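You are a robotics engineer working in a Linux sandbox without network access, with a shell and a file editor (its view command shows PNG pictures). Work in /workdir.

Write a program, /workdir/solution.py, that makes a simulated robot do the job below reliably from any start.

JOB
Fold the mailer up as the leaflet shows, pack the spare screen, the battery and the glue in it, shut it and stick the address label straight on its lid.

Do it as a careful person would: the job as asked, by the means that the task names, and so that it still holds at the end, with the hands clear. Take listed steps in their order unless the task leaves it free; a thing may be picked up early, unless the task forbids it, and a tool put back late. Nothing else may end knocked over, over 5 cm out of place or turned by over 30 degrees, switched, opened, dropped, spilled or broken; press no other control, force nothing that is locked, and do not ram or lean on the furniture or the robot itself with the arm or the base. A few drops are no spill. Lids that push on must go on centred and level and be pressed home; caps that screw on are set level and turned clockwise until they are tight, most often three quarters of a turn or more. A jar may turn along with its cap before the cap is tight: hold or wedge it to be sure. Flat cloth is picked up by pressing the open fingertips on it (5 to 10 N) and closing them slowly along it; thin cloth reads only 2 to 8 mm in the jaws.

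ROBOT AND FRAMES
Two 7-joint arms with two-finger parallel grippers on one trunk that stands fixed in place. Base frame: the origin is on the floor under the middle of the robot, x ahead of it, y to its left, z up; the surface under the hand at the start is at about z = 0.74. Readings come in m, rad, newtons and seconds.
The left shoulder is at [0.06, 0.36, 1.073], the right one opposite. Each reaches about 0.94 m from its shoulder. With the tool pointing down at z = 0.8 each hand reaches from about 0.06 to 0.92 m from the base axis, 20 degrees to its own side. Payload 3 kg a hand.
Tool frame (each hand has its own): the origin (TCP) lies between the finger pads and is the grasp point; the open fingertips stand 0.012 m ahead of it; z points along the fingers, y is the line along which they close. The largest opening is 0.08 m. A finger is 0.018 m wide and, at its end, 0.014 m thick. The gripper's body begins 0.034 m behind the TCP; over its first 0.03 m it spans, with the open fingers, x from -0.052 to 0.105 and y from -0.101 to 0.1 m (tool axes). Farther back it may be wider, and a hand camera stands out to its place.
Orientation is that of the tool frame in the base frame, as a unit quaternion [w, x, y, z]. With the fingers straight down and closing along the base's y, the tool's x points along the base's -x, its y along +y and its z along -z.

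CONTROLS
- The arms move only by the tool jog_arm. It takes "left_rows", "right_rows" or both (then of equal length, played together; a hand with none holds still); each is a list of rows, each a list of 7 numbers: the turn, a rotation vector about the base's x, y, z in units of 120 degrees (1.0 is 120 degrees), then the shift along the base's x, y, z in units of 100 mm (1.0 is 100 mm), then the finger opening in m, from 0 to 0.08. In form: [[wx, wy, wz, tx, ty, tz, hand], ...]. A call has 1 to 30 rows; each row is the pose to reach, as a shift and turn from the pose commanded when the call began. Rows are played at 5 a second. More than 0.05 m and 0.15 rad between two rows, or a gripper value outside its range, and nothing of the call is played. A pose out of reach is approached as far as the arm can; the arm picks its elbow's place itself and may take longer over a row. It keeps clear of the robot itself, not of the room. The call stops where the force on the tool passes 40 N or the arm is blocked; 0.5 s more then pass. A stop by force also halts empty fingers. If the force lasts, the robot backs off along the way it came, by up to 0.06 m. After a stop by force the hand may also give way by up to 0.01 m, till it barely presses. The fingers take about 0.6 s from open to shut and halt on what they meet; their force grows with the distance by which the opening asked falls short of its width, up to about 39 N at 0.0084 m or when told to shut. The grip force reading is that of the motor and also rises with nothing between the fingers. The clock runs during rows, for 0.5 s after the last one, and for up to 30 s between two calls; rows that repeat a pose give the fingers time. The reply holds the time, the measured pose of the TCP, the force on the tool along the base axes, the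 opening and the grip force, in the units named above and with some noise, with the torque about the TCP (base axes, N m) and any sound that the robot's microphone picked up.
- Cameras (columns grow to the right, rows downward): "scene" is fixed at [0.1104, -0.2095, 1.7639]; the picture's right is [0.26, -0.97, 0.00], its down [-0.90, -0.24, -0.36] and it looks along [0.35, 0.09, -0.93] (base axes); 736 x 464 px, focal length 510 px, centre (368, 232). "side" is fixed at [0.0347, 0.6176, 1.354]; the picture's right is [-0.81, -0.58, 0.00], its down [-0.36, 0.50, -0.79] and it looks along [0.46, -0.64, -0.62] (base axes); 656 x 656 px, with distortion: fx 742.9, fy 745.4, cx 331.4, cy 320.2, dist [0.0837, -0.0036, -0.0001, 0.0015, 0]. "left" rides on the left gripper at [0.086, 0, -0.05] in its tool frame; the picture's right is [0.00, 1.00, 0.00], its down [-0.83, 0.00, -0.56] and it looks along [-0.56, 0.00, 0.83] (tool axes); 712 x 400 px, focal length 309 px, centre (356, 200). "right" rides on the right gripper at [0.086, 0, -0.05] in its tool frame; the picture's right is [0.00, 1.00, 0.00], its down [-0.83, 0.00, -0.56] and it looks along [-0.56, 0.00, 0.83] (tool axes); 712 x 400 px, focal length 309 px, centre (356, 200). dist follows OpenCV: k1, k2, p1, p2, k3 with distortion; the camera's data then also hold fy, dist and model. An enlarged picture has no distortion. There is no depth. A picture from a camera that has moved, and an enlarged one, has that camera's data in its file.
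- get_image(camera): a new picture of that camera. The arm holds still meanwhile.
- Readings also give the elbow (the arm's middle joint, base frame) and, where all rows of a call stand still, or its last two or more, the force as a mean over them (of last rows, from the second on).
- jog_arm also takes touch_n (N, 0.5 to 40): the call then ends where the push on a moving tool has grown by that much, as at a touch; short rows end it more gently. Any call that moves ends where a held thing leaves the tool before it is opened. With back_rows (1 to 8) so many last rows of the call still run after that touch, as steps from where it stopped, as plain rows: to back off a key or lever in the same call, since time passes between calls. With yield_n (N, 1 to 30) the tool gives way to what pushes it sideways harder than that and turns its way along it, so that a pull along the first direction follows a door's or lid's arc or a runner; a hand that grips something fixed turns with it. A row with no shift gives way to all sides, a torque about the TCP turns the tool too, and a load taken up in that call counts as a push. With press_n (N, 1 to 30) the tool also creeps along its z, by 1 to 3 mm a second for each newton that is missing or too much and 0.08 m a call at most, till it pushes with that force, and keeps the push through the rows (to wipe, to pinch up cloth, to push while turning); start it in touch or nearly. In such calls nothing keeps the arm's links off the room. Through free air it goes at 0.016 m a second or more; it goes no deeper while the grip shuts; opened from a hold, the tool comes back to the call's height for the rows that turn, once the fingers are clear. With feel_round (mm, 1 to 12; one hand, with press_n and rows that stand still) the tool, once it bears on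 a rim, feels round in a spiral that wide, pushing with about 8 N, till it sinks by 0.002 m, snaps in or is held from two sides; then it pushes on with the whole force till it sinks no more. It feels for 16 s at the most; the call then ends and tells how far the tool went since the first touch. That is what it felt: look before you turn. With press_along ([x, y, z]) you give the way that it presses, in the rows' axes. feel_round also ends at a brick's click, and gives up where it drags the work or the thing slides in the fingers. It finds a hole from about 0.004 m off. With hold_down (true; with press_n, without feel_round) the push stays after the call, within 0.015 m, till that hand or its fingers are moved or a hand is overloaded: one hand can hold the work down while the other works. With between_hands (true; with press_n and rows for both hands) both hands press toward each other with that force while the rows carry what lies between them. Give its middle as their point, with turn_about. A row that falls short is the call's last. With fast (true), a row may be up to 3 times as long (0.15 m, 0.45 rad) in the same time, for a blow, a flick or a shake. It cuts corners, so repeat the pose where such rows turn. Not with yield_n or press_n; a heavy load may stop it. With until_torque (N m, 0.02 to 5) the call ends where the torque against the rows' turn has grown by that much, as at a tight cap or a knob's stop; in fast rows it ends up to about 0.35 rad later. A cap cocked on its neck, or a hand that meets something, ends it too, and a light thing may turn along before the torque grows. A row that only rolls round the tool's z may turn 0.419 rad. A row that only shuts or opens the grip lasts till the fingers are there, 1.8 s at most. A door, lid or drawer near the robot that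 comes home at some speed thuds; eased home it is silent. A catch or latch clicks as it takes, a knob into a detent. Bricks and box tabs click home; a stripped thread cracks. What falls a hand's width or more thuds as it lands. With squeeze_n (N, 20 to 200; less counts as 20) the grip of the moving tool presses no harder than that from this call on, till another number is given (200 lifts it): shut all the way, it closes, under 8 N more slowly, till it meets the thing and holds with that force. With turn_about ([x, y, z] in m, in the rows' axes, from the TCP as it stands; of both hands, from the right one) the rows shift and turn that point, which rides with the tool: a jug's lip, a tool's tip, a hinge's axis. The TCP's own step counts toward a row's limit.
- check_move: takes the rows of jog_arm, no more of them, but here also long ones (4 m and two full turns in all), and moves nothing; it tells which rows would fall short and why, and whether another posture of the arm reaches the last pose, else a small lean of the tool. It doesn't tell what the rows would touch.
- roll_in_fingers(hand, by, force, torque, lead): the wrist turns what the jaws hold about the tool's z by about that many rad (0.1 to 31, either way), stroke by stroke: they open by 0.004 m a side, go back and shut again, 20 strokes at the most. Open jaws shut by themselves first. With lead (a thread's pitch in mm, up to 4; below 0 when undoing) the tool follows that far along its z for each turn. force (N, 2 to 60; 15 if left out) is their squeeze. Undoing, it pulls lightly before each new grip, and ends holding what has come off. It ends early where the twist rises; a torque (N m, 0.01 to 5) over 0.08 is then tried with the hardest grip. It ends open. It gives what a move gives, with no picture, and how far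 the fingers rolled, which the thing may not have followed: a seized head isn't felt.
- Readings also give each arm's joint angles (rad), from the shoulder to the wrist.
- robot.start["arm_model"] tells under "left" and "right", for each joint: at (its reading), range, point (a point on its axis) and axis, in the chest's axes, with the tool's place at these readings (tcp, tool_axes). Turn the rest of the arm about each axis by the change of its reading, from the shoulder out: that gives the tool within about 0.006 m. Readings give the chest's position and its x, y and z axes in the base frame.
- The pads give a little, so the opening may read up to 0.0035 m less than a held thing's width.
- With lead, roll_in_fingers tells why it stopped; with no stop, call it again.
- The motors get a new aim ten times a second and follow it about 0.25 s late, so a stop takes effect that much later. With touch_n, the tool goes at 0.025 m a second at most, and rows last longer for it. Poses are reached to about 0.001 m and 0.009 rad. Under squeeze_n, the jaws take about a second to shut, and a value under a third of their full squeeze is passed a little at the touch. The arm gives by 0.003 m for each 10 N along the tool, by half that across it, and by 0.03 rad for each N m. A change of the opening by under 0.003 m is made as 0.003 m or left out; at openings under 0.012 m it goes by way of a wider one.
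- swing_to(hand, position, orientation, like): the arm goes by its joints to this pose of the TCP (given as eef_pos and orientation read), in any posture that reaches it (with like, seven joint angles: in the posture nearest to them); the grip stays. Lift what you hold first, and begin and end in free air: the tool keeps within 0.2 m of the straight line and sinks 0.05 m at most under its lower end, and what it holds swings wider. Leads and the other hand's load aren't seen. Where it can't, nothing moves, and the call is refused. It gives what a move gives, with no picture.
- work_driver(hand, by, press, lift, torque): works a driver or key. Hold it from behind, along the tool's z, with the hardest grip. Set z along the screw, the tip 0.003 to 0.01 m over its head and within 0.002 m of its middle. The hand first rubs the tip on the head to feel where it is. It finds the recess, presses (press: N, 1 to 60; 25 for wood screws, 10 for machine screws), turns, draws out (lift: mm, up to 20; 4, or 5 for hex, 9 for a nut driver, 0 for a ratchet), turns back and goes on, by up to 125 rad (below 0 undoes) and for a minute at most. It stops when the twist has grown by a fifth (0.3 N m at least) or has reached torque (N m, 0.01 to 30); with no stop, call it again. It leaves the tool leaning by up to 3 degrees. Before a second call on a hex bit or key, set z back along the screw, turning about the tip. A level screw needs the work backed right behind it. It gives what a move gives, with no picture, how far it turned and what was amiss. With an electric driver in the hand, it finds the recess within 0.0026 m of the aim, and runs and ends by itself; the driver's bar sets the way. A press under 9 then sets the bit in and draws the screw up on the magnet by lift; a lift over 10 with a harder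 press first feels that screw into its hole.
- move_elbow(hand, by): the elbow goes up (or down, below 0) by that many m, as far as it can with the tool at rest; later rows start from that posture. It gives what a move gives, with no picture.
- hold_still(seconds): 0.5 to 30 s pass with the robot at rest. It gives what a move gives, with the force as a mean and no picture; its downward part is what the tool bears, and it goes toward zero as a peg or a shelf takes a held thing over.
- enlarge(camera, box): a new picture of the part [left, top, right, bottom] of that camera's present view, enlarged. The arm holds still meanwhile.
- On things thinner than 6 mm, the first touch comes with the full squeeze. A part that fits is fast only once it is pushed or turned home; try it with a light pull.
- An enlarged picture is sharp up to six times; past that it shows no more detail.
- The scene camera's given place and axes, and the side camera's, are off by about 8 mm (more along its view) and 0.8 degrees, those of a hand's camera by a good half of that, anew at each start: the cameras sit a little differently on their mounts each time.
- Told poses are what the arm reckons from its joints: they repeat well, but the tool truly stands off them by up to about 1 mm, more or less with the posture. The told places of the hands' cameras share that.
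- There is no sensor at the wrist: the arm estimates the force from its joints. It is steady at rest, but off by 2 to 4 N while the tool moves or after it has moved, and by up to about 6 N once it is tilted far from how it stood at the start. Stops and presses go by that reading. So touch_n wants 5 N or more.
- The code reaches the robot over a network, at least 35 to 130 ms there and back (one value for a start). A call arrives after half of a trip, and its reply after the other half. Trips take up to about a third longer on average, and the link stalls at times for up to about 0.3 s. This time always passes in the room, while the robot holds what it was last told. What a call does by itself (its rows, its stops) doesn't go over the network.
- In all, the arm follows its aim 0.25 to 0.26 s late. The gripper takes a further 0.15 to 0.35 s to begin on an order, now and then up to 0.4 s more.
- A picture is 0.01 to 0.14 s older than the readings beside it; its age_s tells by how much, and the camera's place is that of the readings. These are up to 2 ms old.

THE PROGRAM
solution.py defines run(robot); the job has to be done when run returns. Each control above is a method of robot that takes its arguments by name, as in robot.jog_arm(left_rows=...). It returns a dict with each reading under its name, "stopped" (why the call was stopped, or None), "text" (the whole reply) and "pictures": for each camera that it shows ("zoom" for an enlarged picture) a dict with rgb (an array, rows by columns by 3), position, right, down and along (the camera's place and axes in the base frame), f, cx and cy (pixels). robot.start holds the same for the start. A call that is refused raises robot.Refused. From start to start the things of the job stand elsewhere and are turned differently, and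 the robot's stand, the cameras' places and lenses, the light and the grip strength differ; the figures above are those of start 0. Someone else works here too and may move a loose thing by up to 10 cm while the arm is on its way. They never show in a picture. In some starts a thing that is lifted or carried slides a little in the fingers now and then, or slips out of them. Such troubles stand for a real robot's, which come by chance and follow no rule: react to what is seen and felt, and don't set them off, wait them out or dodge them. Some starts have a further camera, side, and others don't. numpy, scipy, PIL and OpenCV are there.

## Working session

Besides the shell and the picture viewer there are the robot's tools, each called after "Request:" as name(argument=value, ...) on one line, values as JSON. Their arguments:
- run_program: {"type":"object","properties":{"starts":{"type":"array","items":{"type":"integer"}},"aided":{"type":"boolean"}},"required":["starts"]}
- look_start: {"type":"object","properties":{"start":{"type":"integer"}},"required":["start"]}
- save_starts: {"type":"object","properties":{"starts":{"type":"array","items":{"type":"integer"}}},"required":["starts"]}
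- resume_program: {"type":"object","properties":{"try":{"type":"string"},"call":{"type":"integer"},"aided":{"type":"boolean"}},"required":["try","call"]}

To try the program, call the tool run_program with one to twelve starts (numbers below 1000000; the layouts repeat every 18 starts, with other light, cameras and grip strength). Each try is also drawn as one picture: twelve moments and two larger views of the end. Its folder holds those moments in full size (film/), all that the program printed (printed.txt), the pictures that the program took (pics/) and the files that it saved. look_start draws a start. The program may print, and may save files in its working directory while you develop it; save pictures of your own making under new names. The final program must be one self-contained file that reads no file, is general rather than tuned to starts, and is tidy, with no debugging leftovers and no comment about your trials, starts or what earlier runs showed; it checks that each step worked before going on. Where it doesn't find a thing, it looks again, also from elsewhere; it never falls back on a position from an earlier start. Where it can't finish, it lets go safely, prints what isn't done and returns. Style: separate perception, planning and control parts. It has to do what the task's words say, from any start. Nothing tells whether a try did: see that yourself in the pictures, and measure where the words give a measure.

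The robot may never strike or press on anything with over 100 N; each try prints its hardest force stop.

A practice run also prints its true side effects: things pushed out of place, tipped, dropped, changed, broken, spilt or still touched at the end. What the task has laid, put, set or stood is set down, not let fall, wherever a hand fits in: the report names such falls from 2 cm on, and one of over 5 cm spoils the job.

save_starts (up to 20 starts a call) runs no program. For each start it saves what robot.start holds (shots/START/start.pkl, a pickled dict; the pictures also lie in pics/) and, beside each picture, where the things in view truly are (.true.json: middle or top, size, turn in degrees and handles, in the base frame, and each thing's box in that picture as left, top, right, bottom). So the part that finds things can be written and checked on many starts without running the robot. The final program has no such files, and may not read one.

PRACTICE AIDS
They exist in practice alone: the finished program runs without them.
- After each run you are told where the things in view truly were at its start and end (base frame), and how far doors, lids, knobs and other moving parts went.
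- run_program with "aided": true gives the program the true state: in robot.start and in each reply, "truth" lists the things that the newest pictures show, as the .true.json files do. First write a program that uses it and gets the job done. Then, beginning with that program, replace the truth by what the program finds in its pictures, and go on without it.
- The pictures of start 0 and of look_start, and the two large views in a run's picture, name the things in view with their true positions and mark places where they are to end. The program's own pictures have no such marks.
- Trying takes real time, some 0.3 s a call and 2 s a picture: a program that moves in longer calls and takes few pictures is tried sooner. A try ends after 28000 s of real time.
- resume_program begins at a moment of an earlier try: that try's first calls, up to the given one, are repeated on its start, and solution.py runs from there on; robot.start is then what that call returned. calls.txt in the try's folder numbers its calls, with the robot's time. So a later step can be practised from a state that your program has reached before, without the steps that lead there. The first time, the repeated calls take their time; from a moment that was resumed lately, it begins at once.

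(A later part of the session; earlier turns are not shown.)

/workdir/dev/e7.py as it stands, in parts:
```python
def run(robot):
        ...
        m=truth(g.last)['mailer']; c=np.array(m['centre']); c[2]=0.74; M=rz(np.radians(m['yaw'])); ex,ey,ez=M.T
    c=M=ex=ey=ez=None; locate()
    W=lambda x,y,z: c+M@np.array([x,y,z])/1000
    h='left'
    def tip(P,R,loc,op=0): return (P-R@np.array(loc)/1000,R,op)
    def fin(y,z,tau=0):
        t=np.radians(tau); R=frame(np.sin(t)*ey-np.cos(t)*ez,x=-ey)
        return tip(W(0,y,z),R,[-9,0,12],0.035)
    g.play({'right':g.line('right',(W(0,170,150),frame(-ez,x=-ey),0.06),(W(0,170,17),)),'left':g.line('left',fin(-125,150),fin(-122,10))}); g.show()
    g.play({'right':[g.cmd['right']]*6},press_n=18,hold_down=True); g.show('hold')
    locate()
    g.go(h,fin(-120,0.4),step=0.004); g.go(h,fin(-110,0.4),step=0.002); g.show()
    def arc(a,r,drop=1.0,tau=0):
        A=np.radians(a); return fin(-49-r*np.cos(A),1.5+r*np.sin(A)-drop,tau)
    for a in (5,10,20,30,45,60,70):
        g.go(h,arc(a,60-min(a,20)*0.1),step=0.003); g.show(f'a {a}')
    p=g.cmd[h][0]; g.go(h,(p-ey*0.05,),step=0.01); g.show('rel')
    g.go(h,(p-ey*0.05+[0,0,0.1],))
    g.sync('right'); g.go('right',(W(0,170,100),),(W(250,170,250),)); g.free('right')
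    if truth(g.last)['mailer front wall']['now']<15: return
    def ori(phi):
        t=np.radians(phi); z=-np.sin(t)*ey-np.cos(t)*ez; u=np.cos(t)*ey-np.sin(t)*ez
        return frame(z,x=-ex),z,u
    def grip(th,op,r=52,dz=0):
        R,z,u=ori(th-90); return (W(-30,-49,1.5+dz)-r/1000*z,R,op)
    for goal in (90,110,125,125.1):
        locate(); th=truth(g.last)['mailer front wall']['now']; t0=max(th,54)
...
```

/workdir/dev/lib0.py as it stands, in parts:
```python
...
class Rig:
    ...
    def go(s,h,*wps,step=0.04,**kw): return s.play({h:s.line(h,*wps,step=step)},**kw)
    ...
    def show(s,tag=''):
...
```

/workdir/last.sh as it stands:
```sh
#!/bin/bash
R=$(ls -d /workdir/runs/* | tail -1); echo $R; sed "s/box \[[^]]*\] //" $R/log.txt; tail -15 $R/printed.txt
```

```bash
cd /workdir; ./last.sh | sed 's/| l e[^|]*//'
```

```text
/workdir/runs/017_start1
#4 t=7.0  | r e0.5/0.3 F-1,0,3 | -106.0 tilt 0 
#5 t=8.1 press | r e6.7/1.1 F-3,-4,18 | -106.0 tilt 0 
#6 t=10.7 0.0605 0.0 | r e4.4/0.5 F-1,-0,15 | -107.0 tilt 0 
#8 t=12.0 unload | r e0.6/0.3 F1,0,0 | -107.0 tilt 0 
#9 t=13.4 open | r e0.6/0.2 F1,-0,0 | -107.0 tilt 0 
#10 t=14.6 up | r e0.8/0.3 F0,0,0 | -107.0 tilt 0 
#13 t=19.3  | r e0.7/0.2 F-0,-1,0 | -107.0 tilt 0 
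#14 t=20.5 press | r e6.7/1.0 F-5,-5,19 | -107.0 tilt 0 
#15 t=23.1 0.0651 0.0 | r e3.8/0.5 F-2,1,14 | -107.0 tilt 0 
#17 t=24.3 unload | r e0.6/0.1 F1,-1,-1 | -107.0 tilt 0 
#18 t=25.9 open | r e0.7/0.1 F1,-1,-0 | -107.0 tilt 0 
#19 t=27.1 up | r e0.4/0.2 F1,-0,-1 | -107.0 tilt 0 
```

```bash
cd /workdir; python3 - <<'E'
s=open('dev/e7.py').read()
s=s.replace("press_n=18","press_n=24").replace("W(0,170,150)","W(0,130,150)").replace("W(0,170,17)","W(0,130,17)").replace("W(0,170,100)","W(0,130,100)")
a=s.index("    g.go(h,fin(-120,0.4)"); b=s.index("    p=g.cmd[h][0]; g.go(h,(p-ey*0.05,)")
s=s[:a]+"""    g.go(h,fin(-120,-0.5),step=0.004); g.go(h,fin(-104,-0.5),step=0.004); g.show()
    def arc(a,r,drop=1.0,tau=0):
        A=np.radians(a); return fin(-49-r*np.cos(A),1.5+r*np.sin(A)-drop,tau)
    for y,z in ((-102,5),(-100,12),(-97,20),(-92,30),(-85,40),(-75,48),(-65,52)):
        g.go(h,fin(y,z),step=0.004); g.show(f'{y} {z}')
"""+s[b:]
open('dev/e7.py','w').write(s)
E
cat dev/lib0.py dev/e7.py > solution.py
```

```text
(no output)
```

Request:
run_program(starts=[1], aided=true)

```text
start 1: the program ran to its end; ended at 22 s after 14 calls; force stops 1, the hardest at 40 N; side effects: none; picture: runs/018_start1/film.png
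truly, at the start (base frame, m): mailer middle [0.484, -0.069, 0.741], turned -106.0 degrees; spare screen middle [0.687, 0.115, 0.748], turned 41.0 degrees; mailer inside top [0.488, -0.07, 0.743], turned -106.0 degrees; battery middle [0.476, 0.242, 0.748], turned 47.0 degrees; glue middle [0.771, 0.228, 0.749], turned 178.0 degrees; address label middle [0.508, -0.504, 0.815], turned -70.0 degrees; mailer left inner wall middle [0.538, 0.115, 0.741], turned to -0.0 degrees (shut 90.0, open 0.0); mailer left wall top middle [0.528, 0.081, 0.741], turned to -0.0 degrees (shut 90.0, open 0.0); mailer left outer wall middle [0.518, 0.047, 0.741], turned to -0.0 degrees (shut 90.0, open 0.0); mailer left front ear middle [0.437, 0.056, 0.741], turned to -0.0 degrees (shut 90.0, open 0.0); mailer right wall top middle [0.44, -0.219, 0.741], turned to -0.0 degrees (shut 90.0, open 0.0); mailer right back ear middle [0.531, -0.194, 0.741], turned to 0.0 degrees (shut 90.0, open 0.0); mailer right inner wall middle [0.43, -0.253, 0.741], turned to -0.0 degrees (shut 90.0, open 0.0); mailer right outer wall middle [0.45, -0.185, 0.741], turned to -0.0 degrees (shut 90.0, open 0.0); mailer left back ear middle [0.591, 0.01, 0.741], turned to 0.0 degrees (shut 90.0, open 0.0); mailer right lid wing middle [0.61, -0.211, 0.741], turned to 0.0 degrees (shut 90.0, open 0.0)
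truly, at the end (base frame, m): mailer middle [0.494, -0.071, 0.742], turned -106.0 degrees; spare screen middle [0.687, 0.115, 0.748], turned 41.0 degrees; mailer inside top [0.498, -0.072, 0.743], turned -106.0 degrees; battery middle [0.476, 0.242, 0.748], turned 47.0 degrees; glue middle [0.771, 0.228, 0.749], turned 178.0 degrees; address label middle [0.508, -0.504, 0.815], turned -70.0 degrees; mailer front wall middle [0.416, -0.048, 0.742], turned to -0.4 degrees (shut 90.0, open 0.0); mailer right front ear middle [0.387, -0.15, 0.742], turned to -0.0 degrees (shut 90.0, open 0.0); mailer left front ear middle [0.447, 0.054, 0.742], turned to 0.1 degrees (shut 90.0, open 0.0); mailer right outer wall middle [0.46, -0.187, 0.742], turned to -0.1 degrees (shut 90.0, open 0.0); mailer left outer wall middle [0.528, 0.046, 0.742], turned to -0.0 degrees (shut 90.0, open 0.0); label feeder middle [0.546, -0.49, 0.777], turned -70.0 degrees; mailer right wall top middle [0.45, -0.221, 0.742], turned to -0.0 degrees (shut 90.0, open 0.0); mailer left wall top middle [0.538, 0.08, 0.742], turned to -0.0 degrees (shut 90.0, open 0.0); mailer back wall middle [0.572, -0.094, 0.742], turned to -0.1 degrees (shut 90.0, open 0.0); mailer right inner wall middle [0.44, -0.255, 0.742], turned to -0.0 degrees (shut 90.0, open 0.0)
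truly, parts that move: mailer left inner wall turns from 90 (shut) to 0 (open) degrees: -0 at the start, -0 to -0 on the way, -0 at the end; mailer left wall top turns from 90 (shut) to 0 (open) degrees: -0 at the start, -0 to -0 on the way, -0 at the end; mailer left outer wall turns from 90 (shut) to 0 (open) degrees: -0 at the start, -0 to -0 on the way, -0 at the end; mailer left front ear turns from 90 (shut) to 0 (open) degrees: -0 at the start, -0 to 0.1 on the way, 0.1 at the end; mailer right wall top turns from 90 (shut) to 0 (open) degrees: -0 at the start, -0 to -0 on the way, -0 at the end; mailer right back ear turns from 90 (shut) to 0 (open) degrees: 0 at the start, 0 to 0.2 on the way, 0.2 at the end; mailer right inner wall turns from 90 (shut) to 0 (open) degrees: -0 at the start, -0 to -0 on the way, -0 at the end; mailer right outer wall turns from 90 (shut) to 0 (open) degrees: -0 at the start, -0.1 to -0 on the way, -0.1 at the end
```

```bash
cd /workdir; ./last.sh 
```

```text
/workdir/runs/018_start1
#1 t=3.0  | l e0.8/0.3 F1,1,0 | r e0.2/0.2 F-0,-0,2 | -106.0 tilt 0 
#2 t=4.8 hold | l e0.4/0.3 F1,1,0 | r e2.2/0.1 F-8,-3,24 | -106.0 tilt 0 
STOP 4 stopped in row 4 (right hand): the force on the tool passed its limit at 40 N (the readings are from after the stop); the commanded pose is now the measured one
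#4 t=7.6  | l e0.0/0.0 F2,2,1 | r e3.8/0.2 F0,-0,1 | -107.0 tilt 0 
     > stops so far: 1, the hardest at 40 N
     > stopped in row 4 (right hand): the force on the tool passed its limit at 40 N (the readings are from after the stop); the commanded pose is now the me
#5 t=8.6 -102 5 | l e0.6/0.2 F1,1,-0 | r e4.0/0.3 F0,-1,1 | -106.0 tilt 0 
     > stops so far: 1, the hardest at 40 N
#6 t=9.6 -100 12 | l e0.7/0.1 F1,1,-0 | r e4.0/0.2 F0,-1,1 | -106.0 tilt 0 
     > stops so far: 1, the hardest at 40 N
#7 t=10.8 -97 20 | l e0.5/0.2 F1,0,-0 | r e4.0/0.2 F0,-1,1 | -106.0 tilt 0 
     > stops so far: 1, the hardest at 40 N
#8 t=11.9 -92 30 | l e0.8/0.2 F1,1,-1 | r e4.0/0.2 F0,-1,0 | -106.0 tilt 0 
     > stops so far: 1, the hardest at 40 N
#9 t=13.3 -85 40 | l e0.6/0.2 F1,0,-0 | r e4.0/0.2 F0,-1,1 | -106.0 tilt 0 
     > stops so far: 1, the hardest at 40 N
#10 t=15.4 -75 48 | l e0.3/0.2 F1,1,-0 | r e4.0/0.2 F0,-0,0 | -106.0 tilt 0 
     > stops so far: 1, the hardest at 40 N
#11 t=16.2 -65 52 | l e10.9/0.2 F1,1,-0 | r e4.0/0.2 F0,-0,1 | -106.0 tilt 0 
     > left hand out of reach, approached as far as the arm can: row 1 (row 1: the arm would meet the other arm; short by 0.004 m and 0.0 rad)
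     > stops so far: 1, the hardest at 40 N
#12 t=17.7 rel | l e10.7/0.0 F3,1,-0 | r e4.0/0.2 F0,-0,1 | -106.0 tilt 0 
     > stops so far: 1, the hardest at 40 N
```

```bash
cd /workdir; ls; ls dev runs; cat dev/lib0.py; cat dev/e4.py; cat last.sh; cat mont.py
```

```text
dev
geo.py
last.sh
mont.py
pics
rect.py
runs
shots
solution.py
start0
tab.py
dev:
e1.py
e2.py
e3.py
e4.py
e5.py
e6.py
e7.py
e8.py
lib0.py

runs:
002_start13
003_start0
004_start1
005_start1
006_start1
007_start1
008_start1
009_start1
010_start1
011_start1
012_start1
013_start1
014_start1
015_start1
016_start1
017_start1
018_start1
import numpy as np, time, pickle, os
from scipy.spatial.transform import Rotation as Rot
from PIL import Image
np.set_printoptions(precision=4, suppress=True, linewidth=200)
HANDS=('left','right')
_log=open('log.txt','w',buffering=1)
import builtins
def print(*a,**k): builtins.print(*a,**k,file=_log)
SHORT={'front wall':'F','back wall':'B','lid':'LID','tuck flap':'T'}
for _s in ('left','right'):
    for _n,_k in (('front ear','fe'),('back ear','be'),('outer wall','ow'),('wall top','top'),('inner wall','iw'),('lid wing','wing')): SHORT[_s+' '+_n]=_s[0].upper()+_k
def unit(v):
    v=np.asarray(v,float); return v/np.linalg.norm(v)
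def rotv(v): return Rot.from_rotvec(v).as_matrix()
def rz(a): return rotv([0,0,a])
def frame(z,y=None,x=None):
    z=unit(z)
    if y is not None:
        y=np.asarray(y,float); y=unit(y-z*(y@z)); x=np.cross(y,z)
    else:
        x=np.asarray(x,float); x=unit(x-z*(x@z)); y=np.cross(z,x)
    return np.c_[x,y,z]
def qmat(q): return Rot.from_quat([q[1],q[2],q[3],q[0]]).as_matrix()
class Rig:
    def __init__(s,robot):
        s.robot=robot; s.last=robot.start; s.n=0; s.cmd={}
        if 'left_eef_pos' not in s.last: s.note(robot.hold_still(seconds=0.5))
        for h in HANDS: s.sync(h); s.cmd[h][2]=min(0.08,max(0,s.last[h+'_opening']))
    def note(s,r):
        s.n+=1
        if 'left_eef_pos' in r: s.last=r
        s.reply=r
        return r
    def pose(s,h): return np.array(s.last[h+'_eef_pos']),qmat(s.last[h+'_orientation'])
    def force(s,h): return np.array(s.last[h+'_contact_force'])
    def sync(s,h):
        p,R=s.pose(h); s.cmd[h]=[p,R,s.cmd[h][2] if h in s.cmd else 0.08]
    def rows(s,h,path):
        p0,R0,_=s.cmd[h]
        return [[*map(float,Rot.from_matrix(R@R0.T).as_rotvec()/np.radians(120)),*map(float,(p-p0)/0.1),float(g)] for p,R,g in path]
    def play(s,paths,**kw):
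        n=max(len(p) for p in paths.values())
        paths={h:list(p)+[p[-1]]*(n-len(p)) for h,p in paths.items()}
        for i in range(0,n,30):
            r=s.note(s.robot.jog_arm(**{h+'_rows':s.rows(h,p[i:i+30]) for h,p in paths.items()},**kw))
            for h,p in paths.items(): s.cmd[h]=list(p[i:i+30][-1])
            if r['stopped']:
                print('STOP',s.n,r['stopped'])
                for h in paths: s.sync(h)
                return r
        return r
    def line(s,h,*wps,step=0.04,turn=0.13):
        out=[];cur=s.cmd[h]
        for w in wps:
            p=cur[0] if w[0] is None else np.asarray(w[0],float); R=cur[1] if len(w)<2 or w[1] is None else w[1]; g=cur[2] if len(w)<3 or w[2] is None else w[2]
            st=w[3] if len(w)>3 else step
            rv=Rot.from_matrix(R@cur[1].T).as_rotvec()
            n=max(1,int(np.ceil(max(np.linalg.norm(p-cur[0])/st,np.linalg.norm(rv)/turn)-1e-9)))
            out+=[(cur[0]+(p-cur[0])*k/n,rotv(rv*k/n)@cur[1],g) for k in range(1,n+1)]
            cur=[p,R,g]
        return out
    def go(s,h,*wps,step=0.04,**kw): return s.play({h:s.line(h,*wps,step=step)},**kw)
    def free(s,h):
        want=list(s.cmd[h]); p,R=s.pose(h)
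        if np.linalg.norm(p-want[0])>0.0015 or np.linalg.norm(Rot.from_matrix(R@want[1].T).as_rotvec())>0.012:
            s.sync(h); s.go(h,want)
    def show(s,tag=''):
        t=f'#{s.n} t={s.last["time_s"]} {tag}'
        for h in HANDS:
            p,R=s.pose(h)
            t+=f' | {h[0]} e{np.linalg.norm(p-s.cmd[h][0])*1000:.1f}/{np.degrees(np.linalg.norm(Rot.from_matrix(R@s.cmd[h][1].T).as_rotvec())):.1f} F'+','.join(f'{f:.0f}' for f in s.force(h))
        print(t,'|',angles(s.last))
        base=('time_s','left_','right_','chest','left joints allow','right joints allow')
        for l in s.last['text'].split('\n'):
            if not l.startswith(base): print('     >',l[:150])
    def pic(s,cam): return s.note(s.robot.get_image(camera=cam))['pictures'][cam]
    def zoom(s,cam,P,size):
        c=s.cams[cam]
        d=np.asarray(P)-c['position']; z=d@c['along']
        u=c['cx']+c['f']*(d@c['right'])/z; v=c['cy']+c['f']*(d@c['down'])/z
        H,W=c['rgb'].shape[:2]; hh=c['f']*size/z/2; hw=hh*W/H
        u=np.clip(u,hw,W-hw); v=np.clip(v,hh,H-hh)
        return s.note(s.robot.enlarge(camera=cam,box=[int(u-hw),int(v-hh),int(u+hw),int(v+hh)]))['pictures']['zoom']
def truth(r): return {t['name']:t for t in r.get('truth',[])}
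def angles(r):
    T=truth(r)
    m=T.get('mailer')
    return (f"box {m['centre']} {m['yaw']} tilt {m['tilt']} " if m else '')+' '.join(f"{SHORT[n[7:]]}={t['now']:.0f}" for n,t in sorted(T.items()) if 'now' in t and abs(t['now'])>0.5)
def run(robot):
    g=Rig(robot); g.cams=robot.start['pictures']
    D=frame([0,0,-1],y=[0,1,0])
    P=np.array([0.58,0.42,0.74])
    g.go('left',(P+[0,0,0.15],D,0))
    for ax,deg in [(1,-20),(1,-40),(0,5),(0,10),(0,20),(0,-10)]:
        R=rotv(np.eye(3)[ax]*np.radians(-deg))@D
        V=np.array([[x,y,0.012] for x in(-.009,.009) for y in (-.014,.014)])@R.T
        h=-V[:,2].min()
        g.go('left',(P+[0,0,0.03],R,0),(P+[0,0,h+0.003],),(P+[0,0,h-0.003],R,0,0.002))
        p,Rm=g.pose('left'); V=np.array([[x,y,0.012] for x in(-.009,.009) for y in (-.014,.014)])@Rm.T
        print(ax,deg,'tool z',Rm[:,2],'x',Rm[:,0],'height',round((p[2]-0.74)*1000,2),'box model',round(-V[:,2].min()*1000,2),g.force('left'))
        g.go('left',(P+[0,0,0.03],))
    g.go('left',(P+[0,0,0.15],D,0.08))
    T=truth(robot.start); m=T['mailer']; c=np.array(m['centre']); c[2]=0.74; M=rz(np.radians(m['yaw']))
    W=lambda x,y,z: c+M@np.array([x,y,z])/1000
    ex,ey,ez=M.T
    RL=frame([0,0,-1],x=-ex)
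    def pad(r,z,tau,op=0.08,y=20):
        t=np.radians(tau); zz=-np.sin(t)*ex-np.cos(t)*ez; u=np.cos(t)*ex-np.sin(t)*ez
        return (W(r,y,z)-0.012*zz-op/2*u, frame(zz,x=-ey), op)
    g.play({'left':g.line('left',(W(-40,0,150),RL,0),(W(-40,0,25),)),'right':g.line('right',pad(235,150,3),pad(235,15,3))}); g.show()
    g.go('left',(W(-40,0,10),),step=0.003); g.show('left press'); 
    g.go('right',pad(230,0.9,3),step=0.003); g.show()
    g.go('right',pad(221.5,0.9,3),step=0.002); g.show()
    for x,z in ((220.5,4),(219.5,8),(218,14),(216,20),(212,30),(206,40)):
        g.go('right',pad(x,z,3),step=0.003); g.show(f'{x} {z}')
    g.zoom('side',W(200,25,40),0.2)
    g.go('right',pad(235,40,3),step=0.004); g.show(f'rel')
    g.go('right',pad(235,140,3)); g.show(f'rel')
#!/bin/bash
R=$(ls -d /workdir/runs/* | tail -1); echo $R; sed "s/box \[[^]]*\] //" $R/log.txt; tail -15 $R/printed.txt
import sys,glob
from PIL import Image,ImageDraw
# mont.py out cols width files...
out,cols,w=sys.argv[1],int(sys.argv[2]),int(sys.argv[3]); fs=sys.argv[4:]
ims=[Image.open(f).convert('RGB') for f in fs]
ims=[im.resize((w,int(im.height*w/im.width)),Image.LANCZOS) for im in ims]
rows=[ims[i:i+cols] for i in range(0,len(ims),cols)]
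M=Image.new('RGB',(w*cols,sum(max(i.height for i in r) for r in rows)));y=0;k=0
for r in rows:
    for j,im in enumerate(r):
        ImageDraw.Draw(im).text((3,3),fs[k].split('/')[-1][:-4],fill=(255,255,0));k+=1
        M.paste(im,(j*w,y))
    y+=max(i.height for i in r)
M.save(out)
```

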